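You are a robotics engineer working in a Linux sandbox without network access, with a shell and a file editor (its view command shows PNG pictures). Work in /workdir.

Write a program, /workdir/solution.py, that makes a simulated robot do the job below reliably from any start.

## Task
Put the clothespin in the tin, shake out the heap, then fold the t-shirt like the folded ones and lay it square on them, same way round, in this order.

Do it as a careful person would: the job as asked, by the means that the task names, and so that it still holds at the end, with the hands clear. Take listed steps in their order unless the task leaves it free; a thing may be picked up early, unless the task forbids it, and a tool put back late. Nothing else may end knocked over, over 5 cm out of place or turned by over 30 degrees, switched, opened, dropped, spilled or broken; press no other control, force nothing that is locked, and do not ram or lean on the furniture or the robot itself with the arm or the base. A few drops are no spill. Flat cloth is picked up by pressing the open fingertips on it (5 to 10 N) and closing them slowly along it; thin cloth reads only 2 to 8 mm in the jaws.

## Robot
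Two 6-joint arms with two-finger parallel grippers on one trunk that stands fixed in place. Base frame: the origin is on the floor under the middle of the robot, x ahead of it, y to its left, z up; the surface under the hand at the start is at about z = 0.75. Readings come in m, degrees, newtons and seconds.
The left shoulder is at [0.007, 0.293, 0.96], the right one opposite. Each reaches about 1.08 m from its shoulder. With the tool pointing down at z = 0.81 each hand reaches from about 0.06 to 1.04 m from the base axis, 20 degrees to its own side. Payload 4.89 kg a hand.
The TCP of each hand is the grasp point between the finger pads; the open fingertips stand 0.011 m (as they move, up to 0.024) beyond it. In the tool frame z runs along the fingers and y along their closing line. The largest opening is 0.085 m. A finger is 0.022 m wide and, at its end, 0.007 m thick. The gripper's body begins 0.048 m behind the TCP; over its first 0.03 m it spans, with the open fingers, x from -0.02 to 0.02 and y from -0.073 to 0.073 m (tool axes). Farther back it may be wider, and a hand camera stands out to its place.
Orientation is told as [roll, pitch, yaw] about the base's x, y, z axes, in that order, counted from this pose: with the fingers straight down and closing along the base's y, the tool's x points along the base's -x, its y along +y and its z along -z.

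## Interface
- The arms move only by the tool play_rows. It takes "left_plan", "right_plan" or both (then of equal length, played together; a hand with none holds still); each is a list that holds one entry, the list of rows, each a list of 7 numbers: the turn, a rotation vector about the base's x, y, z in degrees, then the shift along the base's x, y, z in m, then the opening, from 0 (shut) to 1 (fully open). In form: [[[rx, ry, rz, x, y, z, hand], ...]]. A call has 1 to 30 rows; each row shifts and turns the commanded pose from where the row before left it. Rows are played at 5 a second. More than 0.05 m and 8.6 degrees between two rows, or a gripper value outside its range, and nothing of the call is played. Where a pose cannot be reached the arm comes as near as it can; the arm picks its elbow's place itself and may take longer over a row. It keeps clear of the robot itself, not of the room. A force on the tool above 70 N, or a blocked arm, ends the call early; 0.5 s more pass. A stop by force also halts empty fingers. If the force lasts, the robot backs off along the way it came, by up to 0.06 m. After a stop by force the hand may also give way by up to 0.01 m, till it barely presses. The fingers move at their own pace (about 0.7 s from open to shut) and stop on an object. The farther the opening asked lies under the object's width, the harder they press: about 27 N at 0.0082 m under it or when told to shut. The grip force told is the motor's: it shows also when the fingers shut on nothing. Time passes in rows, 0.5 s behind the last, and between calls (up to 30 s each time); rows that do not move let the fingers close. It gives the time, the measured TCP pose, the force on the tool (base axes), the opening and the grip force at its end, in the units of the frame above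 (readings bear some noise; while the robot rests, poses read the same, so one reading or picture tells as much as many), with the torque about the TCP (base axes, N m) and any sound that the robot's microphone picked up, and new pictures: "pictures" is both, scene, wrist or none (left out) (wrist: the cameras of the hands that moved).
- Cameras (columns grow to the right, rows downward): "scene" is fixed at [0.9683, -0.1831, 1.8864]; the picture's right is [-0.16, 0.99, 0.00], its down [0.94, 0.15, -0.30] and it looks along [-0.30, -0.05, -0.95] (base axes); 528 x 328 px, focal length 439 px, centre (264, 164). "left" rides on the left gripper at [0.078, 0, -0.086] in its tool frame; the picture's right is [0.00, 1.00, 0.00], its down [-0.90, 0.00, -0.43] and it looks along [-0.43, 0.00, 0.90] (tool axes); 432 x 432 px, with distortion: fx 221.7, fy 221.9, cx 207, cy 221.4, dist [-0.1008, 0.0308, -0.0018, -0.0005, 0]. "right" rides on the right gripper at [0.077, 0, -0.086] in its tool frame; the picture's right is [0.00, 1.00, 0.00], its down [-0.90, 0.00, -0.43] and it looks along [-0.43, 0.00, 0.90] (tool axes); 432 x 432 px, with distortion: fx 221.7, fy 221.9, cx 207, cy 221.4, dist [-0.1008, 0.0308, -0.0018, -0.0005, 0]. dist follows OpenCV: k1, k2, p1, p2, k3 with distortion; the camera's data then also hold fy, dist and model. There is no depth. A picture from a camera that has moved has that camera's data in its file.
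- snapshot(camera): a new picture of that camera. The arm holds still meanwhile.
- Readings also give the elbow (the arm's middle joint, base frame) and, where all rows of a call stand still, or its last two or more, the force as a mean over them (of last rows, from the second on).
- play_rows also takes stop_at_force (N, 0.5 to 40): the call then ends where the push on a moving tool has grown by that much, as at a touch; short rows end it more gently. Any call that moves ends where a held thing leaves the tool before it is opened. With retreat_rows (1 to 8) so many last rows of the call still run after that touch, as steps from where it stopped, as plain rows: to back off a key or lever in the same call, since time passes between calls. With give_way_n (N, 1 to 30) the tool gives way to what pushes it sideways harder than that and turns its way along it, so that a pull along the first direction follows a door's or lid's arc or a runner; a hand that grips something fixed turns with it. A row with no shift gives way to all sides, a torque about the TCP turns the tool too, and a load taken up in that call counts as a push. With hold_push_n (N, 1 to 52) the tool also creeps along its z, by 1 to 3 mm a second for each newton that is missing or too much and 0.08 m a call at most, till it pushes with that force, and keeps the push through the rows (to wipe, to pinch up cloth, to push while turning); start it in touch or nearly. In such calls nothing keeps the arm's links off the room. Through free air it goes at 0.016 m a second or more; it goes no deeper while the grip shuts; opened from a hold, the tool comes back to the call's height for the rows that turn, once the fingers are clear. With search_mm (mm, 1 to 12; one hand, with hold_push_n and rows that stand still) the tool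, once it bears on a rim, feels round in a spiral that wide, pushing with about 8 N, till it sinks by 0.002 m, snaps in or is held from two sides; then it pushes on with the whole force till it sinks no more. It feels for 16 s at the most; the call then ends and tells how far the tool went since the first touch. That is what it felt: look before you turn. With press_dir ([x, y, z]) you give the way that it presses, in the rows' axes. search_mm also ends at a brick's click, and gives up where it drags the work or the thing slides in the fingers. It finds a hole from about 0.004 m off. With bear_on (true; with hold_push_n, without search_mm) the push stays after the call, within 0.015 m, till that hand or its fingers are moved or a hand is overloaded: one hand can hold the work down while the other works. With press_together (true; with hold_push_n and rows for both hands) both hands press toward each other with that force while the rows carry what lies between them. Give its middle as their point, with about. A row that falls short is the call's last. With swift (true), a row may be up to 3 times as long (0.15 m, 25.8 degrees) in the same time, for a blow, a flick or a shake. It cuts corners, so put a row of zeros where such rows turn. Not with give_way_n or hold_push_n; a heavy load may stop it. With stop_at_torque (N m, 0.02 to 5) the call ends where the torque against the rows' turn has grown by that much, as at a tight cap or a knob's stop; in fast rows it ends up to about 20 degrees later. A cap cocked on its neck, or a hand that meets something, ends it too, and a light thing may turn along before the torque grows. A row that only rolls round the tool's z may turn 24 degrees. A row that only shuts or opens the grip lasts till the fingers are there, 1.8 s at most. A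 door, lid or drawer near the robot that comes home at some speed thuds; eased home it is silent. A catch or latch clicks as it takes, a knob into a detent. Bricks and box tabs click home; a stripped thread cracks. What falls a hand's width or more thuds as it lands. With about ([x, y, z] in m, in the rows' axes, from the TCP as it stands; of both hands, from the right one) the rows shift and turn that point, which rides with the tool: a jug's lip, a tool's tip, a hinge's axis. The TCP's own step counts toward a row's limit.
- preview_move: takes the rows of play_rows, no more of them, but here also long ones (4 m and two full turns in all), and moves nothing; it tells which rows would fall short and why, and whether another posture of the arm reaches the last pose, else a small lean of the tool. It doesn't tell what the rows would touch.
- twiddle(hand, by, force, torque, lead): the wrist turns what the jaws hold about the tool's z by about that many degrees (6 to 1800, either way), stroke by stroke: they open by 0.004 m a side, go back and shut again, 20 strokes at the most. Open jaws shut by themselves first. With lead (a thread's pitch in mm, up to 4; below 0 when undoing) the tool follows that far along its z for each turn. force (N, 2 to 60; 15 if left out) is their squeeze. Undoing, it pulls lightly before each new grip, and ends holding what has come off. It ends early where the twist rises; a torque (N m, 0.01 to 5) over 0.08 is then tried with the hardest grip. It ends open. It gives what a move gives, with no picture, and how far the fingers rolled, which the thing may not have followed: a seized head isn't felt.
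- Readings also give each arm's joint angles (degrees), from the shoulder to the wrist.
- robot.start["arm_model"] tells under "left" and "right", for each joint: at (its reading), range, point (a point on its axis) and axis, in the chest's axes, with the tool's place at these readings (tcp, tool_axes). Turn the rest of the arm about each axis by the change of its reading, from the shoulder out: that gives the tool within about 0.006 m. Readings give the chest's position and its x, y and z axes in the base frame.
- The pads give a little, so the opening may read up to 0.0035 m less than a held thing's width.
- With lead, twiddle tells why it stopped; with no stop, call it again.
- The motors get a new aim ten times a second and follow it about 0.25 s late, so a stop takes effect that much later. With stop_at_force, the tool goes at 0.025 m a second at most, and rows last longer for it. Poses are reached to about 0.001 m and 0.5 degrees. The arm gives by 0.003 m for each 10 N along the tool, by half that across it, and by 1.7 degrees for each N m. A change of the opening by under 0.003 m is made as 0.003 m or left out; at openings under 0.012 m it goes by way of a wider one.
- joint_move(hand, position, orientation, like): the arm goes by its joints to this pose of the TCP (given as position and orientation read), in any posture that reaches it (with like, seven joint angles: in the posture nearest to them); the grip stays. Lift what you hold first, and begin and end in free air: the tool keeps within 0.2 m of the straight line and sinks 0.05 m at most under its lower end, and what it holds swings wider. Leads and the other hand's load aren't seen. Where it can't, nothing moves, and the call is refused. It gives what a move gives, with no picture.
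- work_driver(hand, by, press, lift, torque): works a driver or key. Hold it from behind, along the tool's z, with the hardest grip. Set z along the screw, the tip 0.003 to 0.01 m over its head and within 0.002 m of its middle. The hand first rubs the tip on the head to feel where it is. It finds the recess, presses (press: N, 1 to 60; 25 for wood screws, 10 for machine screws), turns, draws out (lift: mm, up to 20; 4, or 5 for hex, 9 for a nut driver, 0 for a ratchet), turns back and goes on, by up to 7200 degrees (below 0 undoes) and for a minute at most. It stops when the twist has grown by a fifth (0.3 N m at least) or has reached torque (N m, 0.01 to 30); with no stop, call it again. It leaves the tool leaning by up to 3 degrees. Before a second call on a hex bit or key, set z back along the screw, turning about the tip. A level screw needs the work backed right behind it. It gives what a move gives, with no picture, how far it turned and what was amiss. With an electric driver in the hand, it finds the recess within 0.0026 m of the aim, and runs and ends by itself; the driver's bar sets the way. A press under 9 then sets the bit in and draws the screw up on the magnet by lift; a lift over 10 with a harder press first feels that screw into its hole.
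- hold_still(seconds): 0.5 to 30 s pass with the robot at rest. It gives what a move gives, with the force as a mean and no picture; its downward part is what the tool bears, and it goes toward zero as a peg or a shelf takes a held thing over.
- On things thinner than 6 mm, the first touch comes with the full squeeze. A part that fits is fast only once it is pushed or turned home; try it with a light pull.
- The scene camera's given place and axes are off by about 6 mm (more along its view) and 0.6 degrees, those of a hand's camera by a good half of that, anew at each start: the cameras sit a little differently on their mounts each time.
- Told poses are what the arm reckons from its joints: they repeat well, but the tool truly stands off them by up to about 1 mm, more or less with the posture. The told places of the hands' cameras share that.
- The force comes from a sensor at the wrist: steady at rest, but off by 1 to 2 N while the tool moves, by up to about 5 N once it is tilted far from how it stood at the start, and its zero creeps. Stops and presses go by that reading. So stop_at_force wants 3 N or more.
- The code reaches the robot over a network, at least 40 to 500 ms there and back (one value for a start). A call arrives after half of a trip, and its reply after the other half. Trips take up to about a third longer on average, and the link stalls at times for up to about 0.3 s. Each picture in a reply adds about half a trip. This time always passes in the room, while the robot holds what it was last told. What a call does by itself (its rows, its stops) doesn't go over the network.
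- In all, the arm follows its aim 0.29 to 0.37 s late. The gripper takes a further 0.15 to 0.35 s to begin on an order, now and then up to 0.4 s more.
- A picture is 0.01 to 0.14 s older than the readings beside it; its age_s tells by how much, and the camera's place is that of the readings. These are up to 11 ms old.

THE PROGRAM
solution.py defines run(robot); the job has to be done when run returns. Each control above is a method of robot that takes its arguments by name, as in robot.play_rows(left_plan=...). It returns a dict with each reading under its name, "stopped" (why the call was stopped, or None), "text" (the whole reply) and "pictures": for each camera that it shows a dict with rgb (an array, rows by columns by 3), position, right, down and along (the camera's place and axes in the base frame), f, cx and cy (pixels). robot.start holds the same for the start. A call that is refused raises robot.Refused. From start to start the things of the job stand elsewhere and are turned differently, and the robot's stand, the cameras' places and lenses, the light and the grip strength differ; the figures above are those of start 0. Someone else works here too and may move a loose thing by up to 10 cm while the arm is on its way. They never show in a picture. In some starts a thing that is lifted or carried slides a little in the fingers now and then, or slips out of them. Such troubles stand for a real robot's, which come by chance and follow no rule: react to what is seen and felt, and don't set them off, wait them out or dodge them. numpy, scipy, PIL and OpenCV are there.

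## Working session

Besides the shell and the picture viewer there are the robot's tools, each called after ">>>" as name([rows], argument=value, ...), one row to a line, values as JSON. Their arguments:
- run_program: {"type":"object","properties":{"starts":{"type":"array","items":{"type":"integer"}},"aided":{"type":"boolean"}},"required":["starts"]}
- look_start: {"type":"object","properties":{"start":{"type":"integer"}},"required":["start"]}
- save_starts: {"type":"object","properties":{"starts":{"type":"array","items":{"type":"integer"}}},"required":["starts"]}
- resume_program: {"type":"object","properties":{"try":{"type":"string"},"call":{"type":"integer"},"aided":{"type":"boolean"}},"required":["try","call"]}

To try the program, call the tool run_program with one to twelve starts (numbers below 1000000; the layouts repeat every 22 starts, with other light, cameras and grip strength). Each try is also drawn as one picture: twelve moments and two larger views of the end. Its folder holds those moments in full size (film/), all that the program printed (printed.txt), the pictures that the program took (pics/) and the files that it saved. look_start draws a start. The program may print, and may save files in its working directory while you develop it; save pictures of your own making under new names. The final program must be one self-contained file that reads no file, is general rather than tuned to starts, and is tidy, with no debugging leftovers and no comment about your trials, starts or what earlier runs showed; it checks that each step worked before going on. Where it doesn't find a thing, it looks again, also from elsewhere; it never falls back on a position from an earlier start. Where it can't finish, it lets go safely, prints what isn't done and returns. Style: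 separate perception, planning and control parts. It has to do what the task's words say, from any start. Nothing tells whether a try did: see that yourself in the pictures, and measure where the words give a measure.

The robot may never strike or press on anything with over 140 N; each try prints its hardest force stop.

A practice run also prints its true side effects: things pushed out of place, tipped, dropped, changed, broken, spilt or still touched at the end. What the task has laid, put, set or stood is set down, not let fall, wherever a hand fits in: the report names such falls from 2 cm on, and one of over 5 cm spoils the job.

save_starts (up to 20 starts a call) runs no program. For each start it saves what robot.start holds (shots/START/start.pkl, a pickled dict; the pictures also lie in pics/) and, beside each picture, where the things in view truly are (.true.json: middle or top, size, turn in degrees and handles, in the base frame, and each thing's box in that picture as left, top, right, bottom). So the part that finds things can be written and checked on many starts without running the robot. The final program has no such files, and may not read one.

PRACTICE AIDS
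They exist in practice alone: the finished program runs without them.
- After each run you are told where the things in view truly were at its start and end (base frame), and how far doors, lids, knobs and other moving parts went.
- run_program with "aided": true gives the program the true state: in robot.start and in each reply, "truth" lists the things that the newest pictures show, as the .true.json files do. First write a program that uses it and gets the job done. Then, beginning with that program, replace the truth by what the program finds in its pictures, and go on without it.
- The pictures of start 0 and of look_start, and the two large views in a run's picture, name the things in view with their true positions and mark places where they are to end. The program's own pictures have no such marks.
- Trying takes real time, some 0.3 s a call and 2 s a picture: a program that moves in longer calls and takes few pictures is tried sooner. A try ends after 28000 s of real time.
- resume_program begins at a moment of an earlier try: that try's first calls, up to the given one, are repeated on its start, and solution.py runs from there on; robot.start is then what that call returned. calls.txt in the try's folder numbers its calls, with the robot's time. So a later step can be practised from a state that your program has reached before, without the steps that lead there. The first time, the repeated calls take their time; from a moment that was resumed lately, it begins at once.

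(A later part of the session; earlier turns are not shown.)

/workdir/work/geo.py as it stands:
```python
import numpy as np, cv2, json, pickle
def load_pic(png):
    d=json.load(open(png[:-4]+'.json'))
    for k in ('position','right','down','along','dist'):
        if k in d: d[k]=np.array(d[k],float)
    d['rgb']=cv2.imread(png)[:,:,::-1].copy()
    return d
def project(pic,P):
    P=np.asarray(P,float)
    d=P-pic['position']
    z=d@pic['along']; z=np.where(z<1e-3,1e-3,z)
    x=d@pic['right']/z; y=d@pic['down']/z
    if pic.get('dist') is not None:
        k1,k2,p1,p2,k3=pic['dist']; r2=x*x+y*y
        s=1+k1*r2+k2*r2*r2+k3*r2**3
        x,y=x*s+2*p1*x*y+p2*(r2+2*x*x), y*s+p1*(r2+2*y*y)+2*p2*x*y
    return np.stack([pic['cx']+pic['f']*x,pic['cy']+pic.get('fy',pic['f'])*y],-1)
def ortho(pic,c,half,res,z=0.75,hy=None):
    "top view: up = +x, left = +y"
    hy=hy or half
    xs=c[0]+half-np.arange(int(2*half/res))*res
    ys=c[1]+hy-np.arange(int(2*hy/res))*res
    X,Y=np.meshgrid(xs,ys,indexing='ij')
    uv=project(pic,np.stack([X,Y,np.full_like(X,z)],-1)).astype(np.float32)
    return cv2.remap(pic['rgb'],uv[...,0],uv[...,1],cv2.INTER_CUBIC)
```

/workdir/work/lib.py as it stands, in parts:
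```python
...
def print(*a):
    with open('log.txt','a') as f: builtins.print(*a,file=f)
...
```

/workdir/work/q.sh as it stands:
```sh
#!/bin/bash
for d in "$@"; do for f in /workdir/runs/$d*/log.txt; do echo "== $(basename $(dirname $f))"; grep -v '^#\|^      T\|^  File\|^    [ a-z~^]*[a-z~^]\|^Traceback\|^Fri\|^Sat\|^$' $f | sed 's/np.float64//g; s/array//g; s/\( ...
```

```bash
cd /workdir && cat work/exp.py; cat work/wrap_exp.py; cat work/wrap_sol.py; cat work/ed.py; cat work/qq.sh; cat work/lg.sh; cat work/queue.txt; ls work
```

```text
import sol, numpy as np, os, json, fcntl, cv2
from sol import *
def take():
    with open('/workdir/work/queue.txt','r+') as f:
        fcntl.flock(f,fcntl.LOCK_EX); L=f.read().strip().split('\n'); f.seek(0); f.truncate(); f.write('\n'.join(L[1:])+'\n')
    return L[0]
shots=[]
def keep(im): shots.append(cv2.resize(im[:,:,::-1],(432,432))); cv2.imwrite('shots.png',np.hstack(shots))
def snap(arms,cam): keep(arms.robot.snapshot(camera=cam)['pictures'][cam]['rgb'])
def watch(arms,target,z,frm,hand='left'):
    opts=[]
    for a in range(-60,61,10):
      for lean in(80,70,60,50):
        for d in(0.25,0.3,0.2,0.36):
          for yo in(0,180,90,-90):
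            way=toward(frm+a); xy=target+d*way
            p=pose(xy,z-TABLE+d/np.tan(np.radians(lean)),unwound(hand,xy,frm+a+yo),-way*lean,OPEN)
            opts.append((abs(a)/30+(80-lean)/20+abs(d-0.25)*10+abs(yo)/200,p))
    for c,p in sorted(opts,key=lambda o:o[0]):
        if not Postures(hand,p[None]).fits[0]: continue
        r=plan_leg(arms.sent,{hand:p})
        if r: arms.follow(thinned(arms.sent,r),0.12,22); return
def j141(job):
    job.pile=Box(np.array([0.502,-0.068]),6,0.212,0.175); job.pile_top=0.040; job.shirt_at=np.array([0.542,0.273])
    return Box(np.array([0.542,0.273]),190.7,0.218,0.195)
def st(job,packet,**k):
    for n,v in k.items(): setattr(sol,n,v)
    job.stack(packet,Axes(packet.centre,packet.angle).at(-0.09))
    for v in job.views[-3:]: keep(v.picture['rgb'])
def run(robot):
    line=take(); sol.print('variant',line); job=Job(robot); arms=job.arms
    eval(line)
def st2(job,packet,pile,**k):
    for n,v in k.items(): setattr(sol,n,v)
    job.move_cloth(plan_stacking(packet,pile,job.pile_top),0.03)
    job.shirt_at=pile.centre; job.see_packet(pile.angle,job.pile_top); keep(job.views[-1].picture['rgb'])
def k141(job):
    j141(job); return Box(np.array([0.641,0.29]),9.04,0.221,0.191), Box(np.array([0.501,-0.068]),5.94,0.214,0.177)
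def press_slide(job,hand,a,b,top,yaw,force=10,step=0.045):
    arms=job.arms
    poses=np.array([pose(a,top,yaw,gap=0.08),pose(b,top,yaw,gap=0.08)])
    arms.travel({hand: moved(poses[0], up=0.08),OTHER[hand]: rest_pose(OTHER[hand], poses[0])})
    arms.follow({hand: [moved(poses[0], up=up) for up in (0.02, 0.008, 0.002)]})
    up = 0.002 + np.clip((arms.force(hand)[2] - force) * GIVE, -0.012, 0.015)
    arms.follow({hand: moved(poses, up=up)},step)
    arms.follow({hand: [moved(arms.sent[hand], up=0.08)]})
def push(job,hand,box,way,dist,step=0.03,half=None):
    arms=job.arms; w=toward(way); half=half or box.width/2+0.007
    yaw=unwound(hand,box.centre,way+180)      # camera behind
    if abs(wrap(yaw))>120: yaw=unwound(hand,box.centre,way)
    a=pose(box.centre-(half+0.011+0.02)*w,0.008,yaw,10*w,gap=OPEN); b=moved(a,(dist+0.02)*w)
    a,b=nudged(hand,[a,b])
    arms.travel({hand: moved(a, up=0.1),OTHER[hand]: rest_pose(OTHER[hand], a)})
    arms.follow({hand:[moved(a,up=0.03),a]}); arms.follow({hand:[b]},step); arms.follow({hand:[moved(b,-0.02*w),moved(b,-0.02*w,0.1)]})
def pilemove(job,mode):
    pile=job.see_pile(); sol.print('pile',pile); keep(job.views[-1].picture['rgb'])
    for sg in (1,-1):
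        if mode=='press': press_slide(job,'right',pile.centre,pile.centre+sg*np.array([0.0,0.25]),0.042,0)
        else: push(job,'right',pile,pile.angle+sg*90,0.25)
        pile=job.see_pile(pile.centre+sg*np.array([0,0.25])); sol.print('pile',pile); keep(job.views[-1].picture['rgb'])
def base(job,pile,at,top=0.041):
    job.pile=Box(np.array(pile[:2]),pile[2],0.229,0.191); job.pile_top=top; job.shirt_at=np.array(at)
def cross(job,angle,arc=0.75,step=0.035,shape=1.0,lean=30,cap=1):
    def fr(grip,crease,landing):
        radius, along = crease.local(grip.point)
        shares = np.linspace(0, 1, 7)[1:]
        poses = [pose(crease.at(radius * np.cos(np.pi * t), along),
                  0.004 + (landing - 0.004) * t + min(cap,arc * radius * np.sin(np.pi * t**shape)),
                  grip.heading, lean * t * toward(crease.angle), 0) for t in shares]
        return Route(np.array(poses), 1 - 2 * shares)
    sol.fold_route=fr
    points,_=job.see_shirt(level=0.008); strip=fit_box(points,angle); sol.print('strip',strip)
    moves=job.arms.first_in_reach(plan_cross_fold(points,strip,0.233))
    job.arms.pinch(moves)
    job.arms.draw({h:m.carry for h,m in moves.items()},step)
    job.arms.draw({h:m.leave for h,m in moves.items()})
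    job.shirt_at=strip.axes.at(-0.12); job.see_packet()
def pegonly(job): sol.print("result",job.attempt(job.put_peg_in_tin,3))
def beside(job,gap,ang=0):
    arms=job.arms; tin,_=job.see_tin(); hand,take,put=job.pick_peg(tin)
    side=np.sign(tin.axes.local(take[:2])[1]); w=side*toward(tin.angle+90)
    put=moved(put,w*(tin.width/2+0.04),-0.006); put[YAW]+=ang
    arms.carry({hand:[moved(take,up=0.052,gap=0),moved(put,up=0.052),put]})
    arms.follow({hand:[moved(put,gap=0.03),moved(put,up=0.04,gap=0.03)]})
    arms.slide(hand,np.array([moved(put,-s*w,0.013,0) for s in (0,0.04-0.0085-gap)]))
    pegonly(job)
def shifted(job,d):
    orig=job.see_tin; n=[0]
    def st(near=None):
        t,v=orig(near); n[0]+=1
        return (t._replace(centre=t.centre+d) if n[0]==1 else t),v
    job.see_tin=st; pegonly(job)
def dropat(job,s,v,ang=0):
    arms=job.arms; tin,_=job.see_tin(); hand,take,put=job.pick_peg(tin)
    a=tin.axes; ls,lv=a.local(take[:2]); p=moved(put,up=0.046); p[:2]=a.at(np.sign(ls)*s,np.sign(lv)*v); p[YAW]+=ang
    arms.carry({hand:[moved(take,up=0.052,gap=0),p]})
    arms.follow({hand:[moved(p,gap=0.03)]*2}); arms.let_go()
    pegonly(job)
def shifted(job,d):
    orig=job.pick_peg; 
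    def pp(tin):
        h,t,p=orig(tin); p[:2]+=d; return h,t,p
    job.pick_peg=pp; o=sol.shows_tin_at
    sol.shows_tin_at=lambda v,t:(sol.print('at',o(v,t),o(v,t._replace(centre=t.centre+d))),o(v,t._replace(centre=t.centre+d)))[1]
    pegonly(job)
import sys; sys.path.insert(0,'/workdir/work')
import harness, exp
def run(robot): harness.launch(robot, exp.run)
import sys; sys.path.insert(0,'/workdir/work')
import harness, sol
def run(robot): harness.launch(robot, sol.run)
class Ed:
    def __init__(s,p='/workdir/work/sol.py'): s.p=p; s.s=open(p).read()
    def rep(s,a,b,n=1):
        assert s.s.count(a)>=1 and (n==0 or s.s.count(a)==n),(a,s.s.count(a))
        s.s=s.s.replace(a,b)
    def between(s,a,b,new):
        assert s.s.count(a)==1,(a,s.s.count(a))
        i=s.s.index(a); j=s.s.index(b,i) if b else len(s.s); s.s=s.s[:i]+new+s.s[j:]
    def save(s): open(s.p,'w').write(s.s)
#!/bin/bash
/workdir/work/q.sh "$@" | grep -v "stopped in row\|draw<slide" | sed 's/centre=//; s/angle=//; s/length=//; s/width=//; s/origin=//; s/Box//; s/Axes//; s/[()]//g; s/  \* //' | cut -c1-150
#!/bin/bash
# lg.sh run first last [T pattern]
awk -v a=$2 -v b=$3 '/^#[0-9]+/{n=substr($1,2)+0} n>=a&&n<=b' /workdir/runs/$1*/log.txt | grep -v 'preview w[0-9.]* every row' | sed 's/np.float64//g; s/array//g; s/\(\.[0-9][0-9][0-9][0-9]\)[0-9]*/\1/g; s/, /,/g; s/ w[0-9]* n/ n/' | awk -v p="${4:-NONE}" '!/^      T/ || $0 ~ p' | cut -c1-${W:-230}

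__pycache__
cg.py
clutter.py
e1.py
e2.py
e3.py
ed.py
ed1.py
ed2.py
exp.py
exp_old.py
fitc.py
fp.py
fp2.py
geo.py
halves.py
harness.py
kin.py
last.sh
layouts.py
lg.sh
lib.py
m.png
m1.png
m2.png
montage.py
o.png
o1.png
o2.png
paper.py
pegchk.py
pegdbg.py
pk.py
plantest.py
probe.pkl
probe.py
probe2.pkl
probe2.py
pt1.txt
pt2.txt
q.sh
qq.sh
queue.txt
reach2.py
reach3.py
reach4.py
reach5.py
reach6.py
seq.py
sh.py
sites.py
sitetest.py
sol.py
sol_v1.py
sol_v2.py
sol_v3.py
sol_v4.py
sol_v5.py
sol_v6.py
sol_v7.py
st1.txt
st2.txt
suit.py
t.py
t1.py
t2.py
t3.py
t4.py
t5.py
t6.py
t7.py
t8.py
t9.py
top.py
variants.txt
wrap_exp.py
wrap_sol.py
zoom.py
```

```bash
cd /workdir && bash work/qq.sh 054 | cut -c1-220 | head -150
```

```text
== 054_start264
pile [ 0.69 , -0.596], 3.691, 0.230, 0.191 0.041
area 0.029 hem None
area 0.090 hem [ 0.641, -0.301], 8
body [ 0.764, -0.288], 6.285, 0.268, 0.318 1.057 False
area 0.139 hem [ 0.593, -0.292], 20
body [ 0.786, -0.219], 19.983, 0.417, 0.322 1.033 False
bulge -0.003
bulge -0.012
strip [ 0.779, -0.217], 17.921, 0.425, 0.154 0.982
packet [ 0.633, -0.26 ], -160.132, 0.219, 0.159 0.971 0.003 1.340
pile [ 0.69 , -0.595], 3.813, 0.229, 0.191
packet [ 0.701, -0.152], 2.726, 0.215, 0.156 0.989 0.003 1.504
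pile [ 0.67 , -0.402], 7.958, 0.229, 0.191
packet [ 0.674, -0.404], 5.985, 0.216, 0.166 0.983 0.003 1.061
misfit 0.019
trouble: the t-shirt does not lie neatly on the pile
packet [ 0.673, -0.404], 5.604, 0.214, 0.166 0.985 0.003 1.071
misfit 0.020
trouble: the t-shirt does not lie neatly on the pile
packet [ 0.673, -0.405], 5.612, 0.215, 0.166 0.983 0.003 1.075
misfit 0.020
trouble: the t-shirt does not lie neatly on the pile
trouble: the t-shirt does not lie neatly on the pile
area 0.031 hem None
area 0.059 hem None
area 0.109 hem [ 0.777, -0.449], 82
body [ 0.759, -0.239], 93.683, 0.418, 0.266 0.985 False
area 0.119 hem [ 0.591, -0.292], 20
body [ 0.77 , -0.205], 25.066, 0.416, 0.287 0.997 False
area 0.127 hem [ 0.592, -0.294], 24
body [ 0.768, -0.202], 26.942, 0.412, 0.299 1.030 False
area 0.120 hem [ 0.594, -0.295], 22
body [ 0.759, -0.213], 28.128, 0.388, 0.307 1.009 False
bulge 0.008
bulge 0.103
CAPPED
END Sat Dec 26 02:53:13 2026 wall 2419
== 054_start267
trouble: the fingers missed the clothespin
pile [ 0.352, -0.38 ], 9.620, 0.226, 0.188 0.042
area 0.029 hem None
area 0.092 hem [ 0.339, -0.046], 4
body [ 0.466, -0.038], 3.730, 0.272, 0.319 1.061 False
area 0.136 hem [ 0.268, -0.063], 10
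body [ 0.471, -0.033], 8.293, 0.413, 0.318 1.037 False
bulge -0.007
bulge 0.001
strip [ 0.468, -0.036], 9.615, 0.424, 0.168 0.991
packet [ 0.333, -0.056], -171.605, 0.209, 0.170 0.986 0.002 0.745
pile [ 0.352, -0.38 ], 9.673, 0.225, 0.187
packet [0.369, 0.07 ], 10.653, 0.211, 0.172 0.971 0.002 0.701
pile [ 0.337, -0.191], 14.647, 0.224, 0.188
packet [ 0.347, -0.195], 13.599, 0.206, 0.178 0.978 0.003 0.770
misfit 0.019
END Sat Dec 26 02:36:12 2026 wall 1398
== 054_start273
pile [ 0.497, -0.065], 6.072, 0.229, 0.191 0.041
area 0.029 hem None
area 0.034 hem None
area 0.089 hem [0.437, 0.369], 348
body [0.557, 0.341], 347.604, 0.266, 0.319 1.058 False
area 0.134 hem [0.429, 0.219], 26
body [0.613, 0.308], 26.168, 0.410, 0.319 1.023 False
bulge -0.004
bulge -0.004
strip [0.607, 0.306], 26.461, 0.425, 0.169 0.990
packet [0.483, 0.235], -152.032, 0.219, 0.188 0.968 0.004 0.434
pile [ 0.498, -0.065], 5.931, 0.229, 0.192
packet [0.507, 0.238], 9.315, 0.219, 0.184 0.971 0.005 0.421
pile [ 0.498, -0.065], 5.779, 0.229, 0.192
packet [ 0.492, -0.066], 5.750, 0.220, 0.194 0.958 0.006 0.512
misfit 0.010
END Sat Dec 26 02:38:03 2026 wall 1471
== 054_start287
trouble: the clothespin does not stay in its place
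trouble: the clothespin does not stay in its place
trouble: the clothespin does not stay in its place
trouble: the clothespin does not stay in its place
trouble: the clothespin does not stay in its place
trouble: the clothespin does not stay in its place
Not done: putting the clothespin in the tin the clothespin does not stay in its place.
Not done: shaking out, folding and stacking the t-shirt.
END Sat Dec 26 02:16:43 2026 wall 231
== 054_start290
pile [ 0.348, -0.222], -3.477, 0.221, 0.184 0.041
area 0.029 hem None
area 0.042 hem None
area 0.117 hem [0.346, 0.106], 20
body [0.511, 0.167], 19.689, 0.362, 0.317 1.023 True
area 0.144 hem [0.687, 0.109], 170
body [0.486, 0.142], 170.267, 0.427, 0.311 1.084 False
bulge -0.007
bulge 0.006
strip [0.489, 0.146], 172.067, 0.428, 0.170 1.002
packet [0.62 , 0.127], -10.425, 0.217, 0.182 0.957 0.002 0.531
pile [ 0.349, -0.223], -3.233, 0.222, 0.185
packet [0.618, 0.13 ], -5.192, 0.216, 0.184 0.961 0.002 0.475
pile [ 0.341, -0.186], 4.422, 0.223, 0.185
packet [ 0.35 , -0.198], 2.755, 0.210, 0.189 0.982 0.009 0.673
misfit 0.017
END Sat Dec 26 02:36:57 2026 wall 1405
== 054_start297
pile [ 0.742, -0.48 ], 5.336, 0.228, 0.190 0.041
area 0.029 hem None
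area 0.090 hem [ 0.684, -0.13 ], 4
body [ 0.81 , -0.125], 2.544, 0.271, 0.318 1.041 False
area 0.137 hem [ 0.646, -0.156], 8
body [ 0.844, -0.121], 9.255, 0.422, 0.320 1.020 False
bulge 0.000
bulge -0.006
strip [ 0.843, -0.116], 9.347, 0.426, 0.170 0.986
packet [ 0.699, -0.139], -169.768, 0.220, 0.180 0.987 0.004 0.430
pile [ 0.742, -0.479], 5.195, 0.228, 0.191
packet [ 0.752, -0.07 ], 6.812, 0.223, 0.175 0.977 0.006 0.679
pile [ 0.722, -0.327], 9.203, 0.228, 0.191
packet [ 0.725, -0.324], 9.676, 0.220, 0.182 0.980 0.004 0.361
misfit 0.008
END Sat Dec 26 02:36:46 2026 wall 1439
== 054_start306
pile [0.447, 0.005], 7.851, 0.225, 0.188 0.040
area 0.028 hem None
area 0.035 hem None
area 0.089 hem [0.53 , 0.311], 20
body [0.646, 0.348], 16.821, 0.265, 0.318 1.058 False
area 0.136 hem [0.384, 0.297], 20
body [0.576, 0.369], 21.389, 0.411, 0.317 1.041 False
bulge 0.087
bulge -0.000
bulge 0.125
bulge 0.017
bulge 0.036
bulge 0.047
trouble: a side does not stay folded
area 0.079 hem None
area 0.061 hem None
area 0.067 hem None
area 0.070 hem None
area 0.096 hem [0.519, 0.328], 10
body [0.655, 0.356], 7.566, 0.304, 0.340 0.934 False
area 0.121 hem [0.451, 0.514], 298
body [0.513, 0.354], 289.983, 0.393, 0.298 1.037 False
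area 0.074 hem [0.358, 0.233], 40
area 0.110 hem [0.473, 0.336], 2
body [0.631, 0.376], 14.537, 0.376, 0.315 0.928 False
trouble: it does not work out
area 0.110 hem [0.473, 0.336], 2
body [0.631, 0.376], 14.583, 0.378, 0.314 0.925 False
CAPPED
END Sat Dec 26 03:05:51 2026 wall 3177
```

```bash
cd /workdir && W=260 bash work/lg.sh 054_start306 88 135; cat work/harness.py
```

```text
#88 snapshot {'camera': 'left'} view<look<look<locate
#90 191.0 n2 travel<look<look L [0.541,0.326,1.275] [0,7,0] F[-0.1,0.1,0.9] o0.0852 R [0.52,-0.299,1.06] [0,0,0] F[-0.3,0.1,0.1] o0.0849 
#91 snapshot {'camera': 'left'} view<look<look<locate
  * area 0.1362 hem Axes(origin=([0.384,0.297]),angle=20)
  * body Box(centre=([0.576,0.369]),angle=(21.3895),length=(0.4115),width=(0.3178)) 1.0418 False
#94 196.6 n7 travel<pinch<move_cloth L [0.353,0.444,0.854] [0,10,21] F[0.2,0.1,1.1] o0.0435 R [0.52,-0.3,1.06] [0,0,0] F[-0.3,0.1,0.5] o0.0849 
#95 snapshot {'camera': 'left'} view<pinch<move_cloth
#96 198.7 n4 pinch<move_cloth<fold_side L [0.353,0.444,0.775] [0,10,22] F[0.5,0.2,6.0] o0.0441 
#97 201.2 n3 draw<pinch<move_cloth L [0.362,0.424,0.777] [0,10,22] F[0.7,0.0,4.0] o0.0039 
#98 203.4 n6 lay<move_cloth<fold_side L [0.393,0.333,0.786] [30,0,22] F[0.1,-0.5,0.5] o0.0039 
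#99 205.5 n6 draw<lay<move_cloth L [0.403,0.305,0.887] [30,0,21] F[-0.1,-0.5,-0.1] o0.0300 
#101 207.9 n5 travel<look<look L [0.645,0.368,1.174] [0,7,0] F[0.0,-0.2,0.8] o0.0852 R [0.52,-0.301,1.06] [0,0,0] F[0.1,0.2,0.2] o0.0849 
#102 snapshot {'camera': 'left'} view<look<look<locate
  * bulge 0.0870
#105 211.2 n5 travel<pinch<move_cloth L [0.625,0.573,0.853] [0,0,22] F[-0.2,0.0,1.3] o0.0453 R [0.52,-0.3,1.062] [0,0,0] F[-0.4,0.1,0.2] o0.0849 
#106 snapshot {'camera': 'left'} view<pinch<move_cloth
#107 213.4 n4 pinch<move_cloth<fold_side L [0.625,0.574,0.773] [0,0,22] F[-1.0,0.0,6.8] o0.0456 
#108 215.8 n3 draw<pinch<move_cloth L [0.633,0.552,0.776] [0,0,22] F[0.0,-0.1,2.4] o0.0036 STOP stopped in row 3 (left hand): the held thing left the tool; the commanded pose is now the measured one
      > stopped in row 3 (left hand): the held thing left the tool; the commanded pose is now the measured one
#109 216.9 n1 draw<pinch<move_cloth L [0.633,0.552,0.776] [0,0,22] F[0.0,-1.2,4.7] o0.0036 
#110 219.3 n6 lay<move_cloth<fold_side L [0.682,0.425,0.786] [30,0,21] F[-0.1,-0.2,0.1] o0.0036 
#111 221.4 n6 draw<lay<move_cloth L [0.694,0.398,0.885] [30,0,22] F[-0.3,-0.6,-0.2] o0.0324 
#113 223.6 n5 travel<look<look L [0.658,0.35,1.176] [0,7,0] F[-0.1,-0.4,0.8] o0.0849 R [0.52,-0.3,1.06] [0,0,0] F[-0.1,0.0,-0.1] o0.0849 
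#114 snapshot {'camera': 'left'} view<look<look<locate
  * bulge -0.0009
#115 preview w1.9 left hand would fall short: row 12,13 (row 12: the arm would meet the other arm; short by 0.013 m and 1.0 degrees; another posture of the arm reaches the last pose) | right hand would fall short: row 12,13 (row 12: the arm would meet the othe
#116 preview w0.8 left hand would fall short: row 11,12 (row 11: the arm would meet the other arm; short by 0.034 m and 1.0 degrees; another posture of the arm reaches the last pose) | right hand would fall short: row 11 (row 11: the arm would meet the other a
#117 preview w1.1 left hand would fall short: row 12,13 (row 12: the arm would meet the other arm; short by 0.024 m and 1.0 degrees; another posture of the arm reaches the last pose) | right hand would fall short: row 12 (row 12: the arm would meet the other a
#118 preview w1.3 left hand would fall short: row 11,12 (row 11: the arm would meet the other arm; short by 0.034 m and 1.0 degrees; another posture of the arm reaches the last pose) | right hand would fall short: row 11 (row 11: the arm would meet the other a
#119 preview w0.7 left hand would fall short: row 12,13 (row 12: the arm would meet the other arm; short by 0.013 m and 1.0 degrees; another posture of the arm reaches the last pose) | right hand would fall short: row 12 (row 12: the arm would meet the other a
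#120 preview w0.6 left hand would fall short: row 11,12 (row 11: the arm would meet the other arm; short by 0.033 m and 1.0 degrees; another posture of the arm reaches the last pose) | right hand would fall short: row 11 (row 11: the arm would meet the other a
#121 preview w1.3 left hand would fall short: row 12,13 (row 12: the arm would meet the other arm; short by 0.036 m and 1.0 degrees; another posture of the arm reaches the last pose) | right hand would fall short: row 11,12,13 (row 11: the arm would meet the o
#122 preview w0.7 left hand would fall short: row 12,13 (row 12: the arm would meet the other arm; short by 0.045 m and 2.0 degrees; another posture of the arm reaches the last pose) | right hand would fall short: row 11,12,13 (row 11: the arm would meet the o
#125 230.9 n5 travel<pinch<move_cloth L [0.458,0.162,0.852] [0,0,21] F[0.0,-0.3,0.9] o0.0435 R [0.52,-0.39,1.06] [0,0,0] F[0.0,0.2,0.0] o0.0849 
#126 snapshot {'camera': 'left'} view<pinch<move_cloth
#127 233.0 n4 pinch<move_cloth<fold_side L [0.458,0.161,0.773] [0,0,21] F[-1.2,0.1,6.9] o0.0441 
#128 234.5 n3 draw<pinch<move_cloth L [0.451,0.182,0.776] [0,0,21] F[0.3,-1.9,4.9] o0.0024 
#129 236.7 n6 lay<move_cloth<fold_side L [0.415,0.271,0.787] [-30,0,21] F[0.3,-0.7,1.9] o0.0024 
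#130 238.7 n6 draw<lay<move_cloth L [0.404,0.298,0.885] [-30,0,21] F[0.3,-0.6,1.0] o0.0303 
#132 241.1 n5 travel<look<look L [0.655,0.327,1.175] [0,7,0] F[-0.1,-0.4,1.2] o0.0852 R [0.52,-0.3,1.06] [0,0,0] F[-0.2,0.5,0.1] o0.0849 
#133 snapshot {'camera': 'left'} view<look<look<locate
  * bulge 0.1251
import sys, time, os, traceback, builtins, re, shutil
import numpy as np
import sol
np.set_printoptions(suppress=True,precision=3,linewidth=200)
def log(*a):
    with open('log.txt','a') as f: builtins.print(*a,file=f)
def start_no():
    m=re.search(r'start(\d+)',os.getcwd()); return int(m.group(1)) if m else -1
CAP=[300]
class Cap(BaseException): pass
class Proxy:
    def __init__(s,r): s._r=r; s._n=0; s.start=r.start; s.Refused=r.Refused; s._t0=time.time(); s.truth={}; s._seen={}
    def __getattr__(s,name):
        f=getattr(s._r,name)
        def call(**kw):
            t=time.time(); s._n+=1
            if s._n>CAP[0]: raise Cap()
            who='<'.join(fr.name for fr in traceback.extract_stack()[::-1][1:5] if fr.name not in('follow','<genexpr>','<lambda>','attempt','sightings'))
            try: r=f(**kw)
            except s.Refused as e: log('#%d REFUSED'%s._n,who,e); raise
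            if name=='play_rows':
                hs=[h for h in('left','right') if h+'_plan' in kw]
                log('#%d %.1f w%.0f n%d'%(s._n,r['t'],time.time()-t,len(kw[hs[0]+'_plan'][0])),who,*['%s %s %s F%s o%.4f'%(h[0].upper(),np.round(r[h+'_position'],3).tolist(),np.round(r[h+'_orientation']).astype(int).tolist(),r[h+'_force'],r[h+'_opening']) for h in hs],'STOP '+r['stopped'] if r['stopped'] else '')
                for l in r['text'].split('\n'):
                    if (':' not in l[:28] or 'reach' in l or l.startswith('sound')) and 'allow a turn' not in l and l.strip(): log('      >',l[:230])
            elif name=='preview_move': log('#%d preview w%.1f'%(s._n,time.time()-t),r['text'][:600].replace('\n',' | '))
            else: log('#%d'%s._n,name,kw,who)
            for x in r.get('truth') or []:
                k=x['name']
                if k=='folded t-shirt' and x['centre'][2]<0.77: k='lower'
                s.truth[k]=x
                if k=='blue t-shirt': d=(x['own_corners'],'neck',x['neck'],'open',x['lies_open'],'top',x['top_z'],'box',x['corners'])
                elif k in('clothespin','tin','folded t-shirt','lower'): d=(x['centre'],x['yaw'])
                else: continue
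                if s._seen.get(k)!=d: s._seen[k]=d; log('      T',k,*d)
            return r
        return call
def launch(robot,fn):
    shutil.copy('/workdir/work/sol.py','sol_copy.txt'); sol.print=lambda *a: log('  *',*a)
    p=Proxy(robot); log(time.ctime())
    try:
        for k,v in eval(open('/workdir/work/variants.txt').read()).get(start_no(),{}).items(): setattr(sol,k,v); log('  * set',k,v)
    except FileNotFoundError: pass
    try: fn(p)
    except Cap: log('  * CAPPED')
    except Exception: log(traceback.format_exc())
    log('END',time.ctime(),'wall %.0f'%(time.time()-p._t0))
```

```bash
cd /workdir && for d in runs/05[34]_start*; do echo $d $(grep '\* packet' $d/log.txt | tail -1 | sed 's/np.float64//g; s/array//g; s/\(\.[0-9][0-9][0-9]\)[0-9]*/\1/g' | cut -c1-140); grep 'T blue' $d/log.txt | tail -1 | cut -c1-420;  grep 'T folded' $d/log.txt | tail -1; done; cat work/pk.py | head -40
```

```text
runs/053_start264 NOTES.md pics runs shots solution.py start0 work packet Box(centre=([ 0.674, -0.404]), angle=(11.293), length=(0.219), width=(0.186)) 0.976 0.006 0.442
      T blue t-shirt [[0.755, -0.563, 0.804], [0.75, -0.629, 0.797], [0.711, -0.646, 0.8], [0.69, -0.553, 0.807]] neck [0.803, -0.579, 0.792] open 0.29 top 0.829 box [[0.802, -0.66, 0.801], [0.79, -0.487, 0.796], [0.586, -0.5, 0.813], [0.592, -0.678, 0.812]]
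      T folded t-shirt [0.689, -0.581, 0.781] -87.0
runs/053_start265 NOTES.md pics runs shots solution.py start0 work packet Box(centre=([ 0.638, -0.448]), angle=(9.910), length=(0.217), width=(0.197)) 0.975 0.002 0.535
      T blue t-shirt [[0.726, -0.692, 0.8], [0.751, -0.792, 0.8], [0.683, -0.793, 0.8], [0.674, -0.752, 0.797]] neck [0.776, -0.739, 0.793] open 0.3 top 0.83 box [[0.793, -0.822, 0.805], [0.748, -0.648, 0.8], [0.549, -0.69, 0.804], [0.586, -0.87, 0.8]]
      T folded t-shirt [0.664, -0.749, 0.781] -81.0
runs/053_start266 NOTES.md pics runs shots solution.py start0 work packet Box(centre=([ 0.649, -0.456]), angle=(2.202), length=(0.222), width=(0.186)) 0.967 0.004 0.417
      T blue t-shirt [[0.713, -0.432, 0.794], [0.711, -0.483, 0.801], [0.669, -0.513, 0.8], [0.66, -0.419, 0.801]] neck [0.757, -0.453, 0.793] open 0.28 top 0.831 box [[0.756, -0.544, 0.791], [0.755, -0.363, 0.808], [0.543, -0.376, 0.814], [0.552, -0.548, 0.812]]
      T folded t-shirt [0.653, -0.455, 0.781] -87.0
runs/053_start267 NOTES.md pics runs shots solution.py start0 work packet Box(centre=([ 0.346, -0.197]), angle=(12.959), length=(0.215), width=(0.175)) 0.982 0.004 0.550
      T blue t-shirt [[0.424, -0.331, 0.801], [0.426, -0.382, 0.804], [0.384, -0.423, 0.809], [0.37, -0.345, 0.8]] neck [0.471, -0.372, 0.792] open 0.28 top 0.828 box [[0.484, -0.445, 0.802], [0.442, -0.269, 0.792], [0.241, -0.305, 0.802], [0.264, -0.477, 0.813]]
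      T folded t-shirt [0.354, -0.367, 0.781] -80.0
runs/053_start270 NOTES.md pics runs shots solution.py start0 work packet Box(centre=([ 0.545, -0.5 ]), angle=(11.889), length=(0.227), width=(0.181)) 0.989 0.005 0.513
      T blue t-shirt [[0.614, -0.548, 0.804], [0.622, -0.615, 0.799], [0.554, -0.616, 0.804], [0.541, -0.566, 0.798]] neck [0.664, -0.584, 0.793] open 0.29 top 0.828 box [[0.67, -0.678, 0.795], [0.636, -0.494, 0.799], [0.438, -0.533, 0.819], [0.458, -0.693, 0.818]]
      T folded t-shirt [0.554, -0.597, 0.781] -83.0
runs/053_start273
      T blue t-shirt [[0.845, 0.139, 0.755], [0.55, 0.221, 0.759], [0.657, 0.531, 0.76], [0.628, 0.32, 0.751]] neck [0.718, 0.539, 0.752] open 0.49 top 0.79 box [[0.769, 0.564, 0.752], [0.647, 0.539, 0.752], [0.55, 0.221, 0.759], [0.834, 0.131, 0.768]]
      T folded t-shirt [0.506, -0.065, 0.781] -85.0
runs/053_start277 NOTES.md pics runs shots solution.py start0 work packet Box(centre=([ 0.588, -0.483]), angle=(12.478), length=(0.215), width=(0.188)) 1.000 0.008 0.609
      T blue t-shirt [[0.667, -0.512, 0.799], [0.668, -0.58, 0.807], [0.601, -0.597, 0.807], [0.613, -0.49, 0.8]] neck [0.703, -0.538, 0.792] open 0.29 top 0.825 box [[0.709, -0.63, 0.805], [0.677, -0.432, 0.798], [0.48, -0.474, 0.81], [0.498, -0.645, 0.805]]
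      T folded t-shirt [0.59, -0.548, 0.781] -84.0
runs/053_start278 NOTES.md pics runs shots solution.py start0 work packet Box(centre=([ 0.441, -0.366]), angle=(11.315), length=(0.222), width=(0.184)) 0.982 0.008 0.577
      T blue t-shirt [[0.515, -0.413, 0.802], [0.512, -0.483, 0.808], [0.491, -0.508, 0.807], [0.484, -0.421, 0.797]] neck [0.562, -0.465, 0.792] open 0.29 top 0.827 box [[0.562, -0.554, 0.798], [0.543, -0.354, 0.804], [0.338, -0.398, 0.811], [0.351, -0.557, 0.8]]
      T folded t-shirt [0.448, -0.462, 0.781] -86.0
runs/054_start264 NOTES.md pics runs shots solution.py start0 work packet Box(centre=([ 0.673, -0.405]), angle=(5.612), length=(0.215), width=(0.166)) 0.983 0.003 1.075
      T blue t-shirt [[0.617, -0.408, 0.767], [0.586, -0.22, 0.765], [0.84, -0.091, 0.769], [0.938, -0.329, 0.751]] neck [0.926, -0.12, 0.752] open 0.65 top 0.787 box [[0.964, -0.326, 0.771], [0.904, -0.068, 0.752], [0.557, -0.225, 0.763], [0.617, -0.408, 0.767]]
      T folded t-shirt [0.69, -0.582, 0.781] -87.0
runs/054_start267 NOTES.md pics runs shots solution.py start0 work packet Box(centre=([ 0.347, -0.195]), angle=(13.599), length=(0.206), width=(0.178)) 0.978 0.003 0.770
      T blue t-shirt [[0.429, -0.319, 0.806], [0.444, -0.38, 0.803], [0.372, -0.408, 0.807], [0.365, -0.337, 0.806]] neck [0.469, -0.368, 0.791] open 0.27 top 0.824 box [[0.476, -0.451, 0.794], [0.445, -0.267, 0.799], [0.252, -0.308, 0.808], [0.273, -0.48, 0.814]]
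      T folded t-shirt [0.353, -0.368, 0.781] -79.0
runs/054_start273 NOTES.md pics runs shots solution.py start0 work packet Box(centre=([ 0.492, -0.066]), angle=(5.750), length=(0.220), width=(0.194)) 0.958 0.006 0.512
      T blue t-shirt [[0.586, -0.051, 0.797], [0.559, -0.098, 0.797], [0.503, -0.109, 0.8], [0.572, -0.034, 0.805]] neck [0.609, -0.072, 0.793] open 0.29 top 0.83 box [[0.607, -0.158, 0.801], [0.579, 0.046, 0.781], [0.398, 0.009, 0.813], [0.402, -0.161, 0.81]]
      T folded t-shirt [0.506, -0.065, 0.781] -85.0
runs/054_start287
      T blue t-shirt [[0.648, -0.145, 0.751], [0.64, -0.073, 0.751], [0.742, -0.017, 0.751], [0.567, -0.121, 0.751]] neck [0.667, 0.018, 0.755] open 0.21 top 0.861 box [[0.762, -0.019, 0.758], [0.688, 0.033, 0.752], [0.544, -0.137, 0.753], [0.593, -0.167, 0.754]]
      T folded t-shirt [0.66, -0.756, 0.781] -89.0
runs/054_start290 NOTES.md pics runs shots solution.py start0 work packet Box(centre=([ 0.35 , -0.198]), angle=(2.755), length=(0.210), width=(0.189)) 0.982 0.009 0.673
      T blue t-shirt [[0.413, -0.189, 0.8], [0.415, -0.265, 0.798], [0.403, -0.223, 0.809], [0.398, -0.252, 0.801]] neck [0.449, -0.239, 0.791] open 0.3 top 0.823 box [[0.445, -0.125, 0.804], [0.242, -0.126, 0.811], [0.23, -0.306, 0.802], [0.418, -0.34, 0.796]]
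      T folded t-shirt [0.334, -0.21, 0.781] -95.0
runs/054_start297 NOTES.md pics runs shots solution.py start0 work packet Box(centre=([ 0.725, -0.324]), angle=(9.676), length=(0.220), width=(0.182)) 0.980 0.004 0.361
      T blue t-shirt [[0.794, -0.439, 0.812], [0.802, -0.489, 0.8], [0.752, -0.553, 0.801], [0.743, -0.426, 0.812]] neck [0.853, -0.46, 0.792] open 0.29 top 0.826 box [[0.852, -0.543, 0.801], [0.848, -0.366, 0.806], [0.632, -0.384, 0.817], [0.64, -0.559, 0.8]]
      T folded t-shirt [0.74, -0.463, 0.781] -86.0
runs/054_start306
      T blue t-shirt [[0.48, 0.176, 0.752], [0.537, 0.473, 0.752], [0.617, 0.528, 0.771], [0.725, 0.301, 0.751]] neck [0.81, 0.424, 0.752] open 0.74 top 0.79 box [[0.81, 0.281, 0.77], [0.813, 0.481, 0.752], [0.46, 0.503, 0.756], [0.473, 0.181, 0.758]]
      T folded t-shirt [0.447, 0.009, 0.781] -83.0
runs/054_start307
      T blue t-shirt [[0.805, 0.029, 0.753], [0.808, -0.165, 0.763], [0.51, -0.157, 0.772], [0.486, 0.045, 0.751]] neck [0.398, -0.136, 0.752] open 0.72 top 0.784 box [[0.81, -0.216, 0.763], [0.805, 0.029, 0.753], [0.453, 0.063, 0.756], [0.403, -0.223, 0.757]]
      T folded t-shirt [0.559, -0.437, 0.781] -83.0
"pk.py run...: every packet look, zoomed"
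import sys,glob,re; sys.path.insert(0,'/workdir/work')
from geo import *; from montage import montage; import sol
ims=[];lab=[]
for a in sys.argv[1:]:
    a,*rg=a.split(':'); d=glob.glob('/workdir/runs/'+a+'*')[0]; lines=open(d+'/log.txt').read().split('\n'); L=[]
    snaps=[i for i,l in enumerate(lines) if 'snapshot' in l and l.startswith('#')]
    fs=[f for f in sorted(glob.glob(d+'/pics/*.png')) if '/000_' not in f][-len(snaps):]
    high=False
    for i,l in enumerate(lines):
        if 'transfer' in l: high=True
        if l.startswith('  * area'): high=False
        if l.startswith('  * packet') or l.startswith('  * strip'):
            k=max(j for j,s in enumerate(snaps) if s<i); c=np.array([float(x) for x in re.search(r'\[(.*?)\]',l).group(1).split(',')])
            st='strip' in l
            im=ortho(load_pic(fs[k]),c,0.24 if st else 0.15,0.0016 if st else 0.001,0.75+(0.06 if high else 0.018))[:,:,::-1].copy(); im=np.clip(im*(200/np.percentile(im,90)),0,255).astype(np.uint8)
            L.append((cv2.resize(im,(260,260)),'%s %s'%(d[-3:],lines[snaps[k]].split()[0])))
    L=L[slice(*[int(x) if x else None for x in rg])] if rg else L
    ims+=[x[0] for x in L]; lab+=[x[1] for x in L]
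cv2.imwrite('/workdir/work/o.png',montage(ims,min(5,len(ims)),1,lab))
```

```bash
cd /workdir && grep -n "trouble\|strip" runs/054_start307/log.txt | cut -c1-150 | head; W=250 bash work/lg.sh 054_start307 100 125
```

```text
146:  * strip Box(centre=array([ 0.631, -0.13 ]), angle=np.float64(361.86236172348765), length=np.float64(0.4199243915278206), width=np.float64(0.1653
162:  * trouble: the hands were held up
386:  * trouble: it does not work out
#100 167.2 n17 travel<look<look L [0.52,0.38,1.061] [0,0,0] F[0.1,0.4,-0.1] o0.0853 R [0.699,-0.171,1.176] [0,7,0] F[-0.8,-0.3,0.0] o0.0853 
#101 snapshot {'camera': 'right'} view<look<look<locate
  * bulge -0.0004
  * strip Box(centre=([ 0.631,-0.13 ]),angle=(361.8623),length=(0.4199),width=(0.1653)) 1.0081
#104 172.1 n9 travel<pinch<move_cloth L [0.835,-0.065,0.852] [2,-1,-88] F[0.0,0.6,-0.2] o0.0440 R [0.83,-0.184,0.852] [0,0,92] F[-0.3,-0.4,-0.2] o0.0445 
#105 snapshot {'camera': 'left'} view<pinch<move_cloth
#106 snapshot {'camera': 'right'} view<pinch<move_cloth
#107 174.8 n4 pinch<move_cloth<fold_across L [0.836,-0.065,0.776] [0,0,-88] F[0.5,0.9,3.4] o0.0440 R [0.83,-0.185,0.776] [0,0,92] F[0.2,-1.4,3.5] o0.0445 
#108 177.0 n3 draw<pinch<move_cloth L [0.814,-0.065,0.778] [0,0,-88] F[1.2,0.2,4.1] o0.0025 R [0.809,-0.185,0.778] [0,0,92] F[0.4,0.2,4.3] o0.0013 
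#109 178.4 n20 lay<move_cloth<fold_across L [0.786,-0.066,0.843] [4,0,-88] F[0.2,0.0,-0.3] o0.0025 R [0.782,-0.186,0.843] [-5,0,92] F[0.3,-0.1,-0.9] o0.0000 STOP stopped in row 3 (right hand): the held thing left the tool; the commanded pose is now t
      > stopped in row 3 (right hand): the held thing left the tool; the commanded pose is now the measured one
#110 181.2 n10 draw<lay<move_cloth L [0.847,-0.063,0.803] [0,0,-88] F[0.7,0.3,0.3] o0.0315 R [0.853,-0.184,0.818] [0,0,92] F[-0.8,-0.4,-0.6] o0.0307 
      > left hand out of reach,approached as far as the arm can: row 8 (row 8: joint 3 at its end (1 is at the shoulder); short by 0.019 m and 0.0 degrees)
  * trouble: the hands were held up
#111 182.7 n5 let_go<done L [0.846,-0.062,0.834] [0,0,-88] F[-0.8,-0.4,0.1] o0.0405 R [0.853,-0.184,0.854] [0,0,92] F[-0.2,-0.1,-0.5] o0.0400 
      > left hand out of reach,approached as far as the arm can: row 3 (row 3: joint 3 at its end (1 is at the shoulder); short by 0.01 m and 0.0 degrees)
#113 186.7 n9 travel<look<look L [0.522,0.42,1.06] [0,0,0] F[-0.3,0.1,0.0] o0.0848 R [0.697,-0.13,1.174] [0,7,0] F[-1.2,-0.6,0.2] o0.0853 
#114 snapshot {'camera': 'right'} view<look<look<locate
  * area 0.0716 hem None
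#117 192.7 n9 travel<pinch<open_out L [0.835,-0.063,0.855] [0,-10,-76] F[-0.1,0.3,1.2] o0.0520 R [0.433,-0.201,0.853] [0,0,-56] F[0.0,-0.5,-0.3] o0.0525 
#118 snapshot {'camera': 'left'} view<pinch<open_out
#119 snapshot {'camera': 'right'} view<pinch<open_out
#120 195.2 n4 pinch<open_out L [0.838,-0.063,0.776] [0,-10,-77] F[-0.6,0.4,3.9] o0.0520 R [0.434,-0.202,0.774] [0,0,-56] F[-0.4,-0.4,4.8] o0.0527 
#121 197.3 n3 draw<pinch<open_out L [0.813,-0.069,0.779] [0,-10,-77] F[0.8,0.1,2.1] o0.0027 R [0.456,-0.187,0.778] [0,0,-56] F[0.2,-0.3,5.2] o0.0035 
#122 202.7 n18 draw<hang_and_lay<open_out L [0.471,0.041,1.201] [-2,0,15] F[0.9,0.6,0.1] o0.0025 R [0.564,-0.308,1.204] [0,0,15] F[-0.9,0.4,-0.9] o0.0035 
#123 205.3 n2 pull_taut<hang_and_lay<open_out L [0.462,0.074,1.201] [-2,0,15] F[0.7,-0.7,-0.4] o0.0025 R [0.573,-0.342,1.204] [0,0,15] F[-1.2,1.1,-0.5] o0.0035 STOP stopped in row 2 (left hand): the force on the tool changed by as much as was asked; 
      > stopped in row 2 (left hand): the force on the tool changed by as much as was asked; the commanded pose now lies on the row's line,as far along as the tool got
#124 206.5 n1 draw<pull_taut<hang_and_lay L [0.465,0.065,1.201] [-2,0,15] F[0.7,-0.4,0.1] o0.0025 R [0.571,-0.332,1.204] [0,0,15] F[-0.7,0.1,-0.9] o0.0035 
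#125 210.8 n17 shake<hang_and_lay<open_out L [0.465,0.065,1.201] [-2,0,15] F[0.1,0.3,0.2] o0.0025 R [0.57,-0.332,1.204] [0,0,15] F[-0.5,0.5,-0.6] o0.0035 
```

```bash
cd /workdir && cat > work/pinchstat.py <<'E'
import glob,re,sys
for d in sorted(glob.glob('/workdir/runs/0[45]*_start*')):
    try: L=open(d+'/log.txt').read().split('\n')
    except: continue
    L=[l for l in L if l.startswith('#')]
    for i,l in enumerate(L):
        if 'pinch<move_cloth<fold_across' in l and ' pinch<' in l and i+1<len(L):
            f=lambda s:[(h,float(z),float(fz),float(o)) for h,z,fz,o in re.findall(r'([LR]) \[[^,]*, [^,]*, ([^\]]*)\] \[[^\]]*\] F\[[^,]*, [^,]*, ([^\]]*)\] o([0-9.]*)',s)]
            a,b=f(l),f(L[i+1])
            print(d[-12:],l.split()[0],' | '.join('%s F%.1f>%.1f o%.4f'%(x[0],x[2],y[2],y[3]) for x,y in zip(a,b)), 'SLIP' if 'left the tool' in L[i+2] and 'lay<' in L[i+2] else '')
E
python3 work/pinchstat.py | tail -75
```

```text
054_start264 #107 L F1.4>5.8 o0.0021 | R F3.5>4.5 o0.0028 
054_start267 #138 L F5.0>4.5 o0.0015 | R F4.2>5.2 o0.0011 
054_start267 #141 R F5.1>5.6 o0.0034 
054_start273 #121 L F4.2>4.8 o0.0020 | R F4.6>4.7 o0.0028 
054_start290 #126 L F3.9>5.3 o0.0000 | R F4.9>5.8 o0.0020 
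054_start290 #129 L F3.7>6.6 o0.0000 
054_start290 #132 L F5.0>10.4 o0.0020 
054_start297 #107 L F3.5>3.8 o0.0031 | R F0.2>3.9 o0.0031 
054_start307 #107 L F3.4>4.1 o0.0025 | R F3.5>4.3 o0.0013 SLIP
```

```bash
cd /workdir && sed -i "s/if 'pinch<move_cloth<fold_across' in l and ' pinch<' in l/if (' pinch<move_cloth<fold_across' in l or ' pinch<move_cloth<fold ' in l)/" work/pinchstat.py && python3 work/pinchstat.py | tail -60; ls runs | tail -40
```

```text
054_start264 #107 L F1.4>5.8 o0.0021 | R F3.5>4.5 o0.0028 
054_start267 #138 L F5.0>4.5 o0.0015 | R F4.2>5.2 o0.0011 
054_start267 #141 R F5.1>5.6 o0.0034 
054_start273 #121 L F4.2>4.8 o0.0020 | R F4.6>4.7 o0.0028 
054_start290 #126 L F3.9>5.3 o0.0000 | R F4.9>5.8 o0.0020 
054_start290 #129 L F3.7>6.6 o0.0000 
054_start290 #132 L F5.0>10.4 o0.0020 
054_start297 #107 L F3.5>3.8 o0.0031 | R F0.2>3.9 o0.0031 
054_start307 #107 L F3.4>4.1 o0.0025 | R F3.5>4.3 o0.0013 SLIP
049_start241
049_start244
049_start251
050_start187
050_start224
050_start225
050_start230
050_start233
050_start235
050_start244
050_start251
051_start224
051_start225
051_start226
051_start233
051_start234
051_start236
051_start239
051_start241
052_start225
052_start226
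052_start234
052_start236
052_start241
053_start264
053_start265
053_start266
053_start267
053_start270
053_start273
053_start277
053_start278
054_start264
054_start267
054_start273
054_start287
054_start290
054_start297
054_start306
054_start307
```

```bash
cd /workdir && sed -i "s/' pinch<move_cloth<fold_across' in l or ' pinch<move_cloth<fold ' in l/re.search(r' pinch<(move_cloth<)?(fold_across|fold )',l)/" work/pinchstat.py && python3 work/pinchstat.py | tail -60; grep -h "^#.* pinch<" runs/053_start265/log.txt | cut -c1-70
```

```text
054_start264 #107 L F1.4>5.8 o0.0021 | R F3.5>4.5 o0.0028 
054_start267 #138 L F5.0>4.5 o0.0015 | R F4.2>5.2 o0.0011 
054_start267 #141 R F5.1>5.6 o0.0034 
054_start273 #121 L F4.2>4.8 o0.0020 | R F4.6>4.7 o0.0028 
054_start290 #126 L F3.9>5.3 o0.0000 | R F4.9>5.8 o0.0020 
054_start290 #129 L F3.7>6.6 o0.0000 
054_start290 #132 L F5.0>10.4 o0.0020 
054_start297 #107 L F3.5>3.8 o0.0031 | R F0.2>3.9 o0.0031 
054_start307 #107 L F3.4>4.1 o0.0025 | R F3.5>4.3 o0.0013 SLIP
```

```bash
cd /workdir && grep -n "pinch" runs/053_start265/log.txt | cut -c1-100 | sed -n 1,40p
```

```text
94:#77 78.5 w4 n9 travel<pinch<open_out L [0.741, -0.017, 0.853] [0, 0, -87] F[-0.3, 0.2, 0.2] o0.05
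95:#78 snapshot {'camera': 'left'} view<pinch<open_out
96:#79 snapshot {'camera': 'right'} view<pinch<open_out
97:#80 80.2 w10 n4 draw<pinch<open_out L [0.742, -0.017, 0.775] [0, 0, -86] F[-0.5, -0.9, 4.6] o0.05
99:#81 82.1 w24 n3 draw<pinch<open_out L [0.717, -0.019, 0.779] [0, 0, -86] F[1.1, 0.0, 3.7] o0.0024
121:#93 132.6 w4 n9 travel<pinch<open_out L [0.541, -0.25, 0.852] [0, 0, -92] F[0.0, -0.4, -0.6] o0.
122:#94 snapshot {'camera': 'left'} view<pinch<open_out
123:#95 snapshot {'camera': 'right'} view<pinch<open_out
124:#96 134.3 w7 n4 draw<pinch<open_out L [0.544, -0.25, 0.773] [0, 0, -92] F[-0.2, 0.4, 5.7] o0.046
126:#97 135.6 w12 n3 draw<pinch<open_out L [0.566, -0.251, 0.777] [0, 0, -92] F[-1.3, -0.3, 2.8] o0.
152:#112 160.9 w3 n7 travel<pinch<move_cloth L [0.759, -0.116, 0.852] [0, 0, 30] F[-0.1, -0.1, -0.9]
153:#113 snapshot {'camera': 'right'} view<pinch<move_cloth
154:#114 snapshot {'camera': 'left'} view<pinch<move_cloth
155:#115 162.8 w8 n4 draw<pinch<move_cloth L [0.761, -0.116, 0.775] [0, 0, 30] F[0.1, -0.5, 6.0] o0.
157:#116 164.1 w13 n3 draw<pinch<move_cloth L [0.772, -0.134, 0.778] [0, 0, 30] F[-1.0, 1.1, 5.6] o0
169:#124 176.9 w5 n9 travel<pinch<move_cloth L [0.519, 0.301, 1.06] [0, 0, 0] F[0.1, 0.0, -0.2] o0.0
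170:#125 snapshot {'camera': 'right'} view<pinch<move_cloth
171:#126 178.5 w6 n4 draw<pinch<move_cloth R [0.655, -0.567, 0.774] [0, 0, -150] F[-1.1, -0.2, 5.4] 
173:#127 179.8 w13 n3 draw<pinch<move_cloth R [0.644, -0.549, 0.777] [0, 0, -150] F[0.8, -0.8, 4.9] 
186:#135 190.2 w3 n9 travel<pinch<move_cloth L [0.521, 0.299, 1.06] [0, 0, 0] F[0.1, -0.5, -0.5] o0.
187:#136 snapshot {'camera': 'right'} view<pinch<move_cloth
188:#137 191.8 w6 n4 draw<pinch<move_cloth R [0.9, -0.476, 0.776] [0, 0, -150] F[-0.8, -0.1, 5.9] o0
190:#138 193.0 w11 n3 draw<pinch<move_cloth R [0.889, -0.457, 0.778] [0, 0, -150] F[0.8, -1.0, 4.7] 
205:#146 204.7 w3 n9 travel<pinch<move_cloth L [0.881, -0.181, 0.856] [0, -28, -45] F[-1.3, -0.5, -0
206:#147 snapshot {'camera': 'left'} view<pinch<move_cloth
207:#148 snapshot {'camera': 'right'} view<pinch<move_cloth
208:#149 206.4 w5 n4 draw<pinch<move_cloth L [0.882, -0.182, 0.778] [0, -28, -44] F[-1.9, -0.2, 3.3]
210:#150 208.4 w20 n3 draw<pinch<move_cloth L [0.865, -0.196, 0.78] [0, -28, -45] F[-1.1, -0.2, 3.6]
253:#180 259.6 w4 n7 travel<pinch<transfer L [0.54, -0.125, 0.856] [0, 10, 91] F[-0.7, 0.0, -0.2] o0
254:#181 snapshot {'camera': 'left'} view<pinch<transfer
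255:#182 snapshot {'camera': 'right'} view<pinch<transfer
256:#183 261.2 w8 n4 draw<pinch<transfer L [0.541, -0.125, 0.779] [0, 10, 91] F[-0.6, 0.6, 7.2] o0.0
258:#184 262.5 w14 n3 draw<pinch<transfer L [0.566, -0.124, 0.784] [0, 10, 92] F[-3.2, -0.3, 6.7] o0
```

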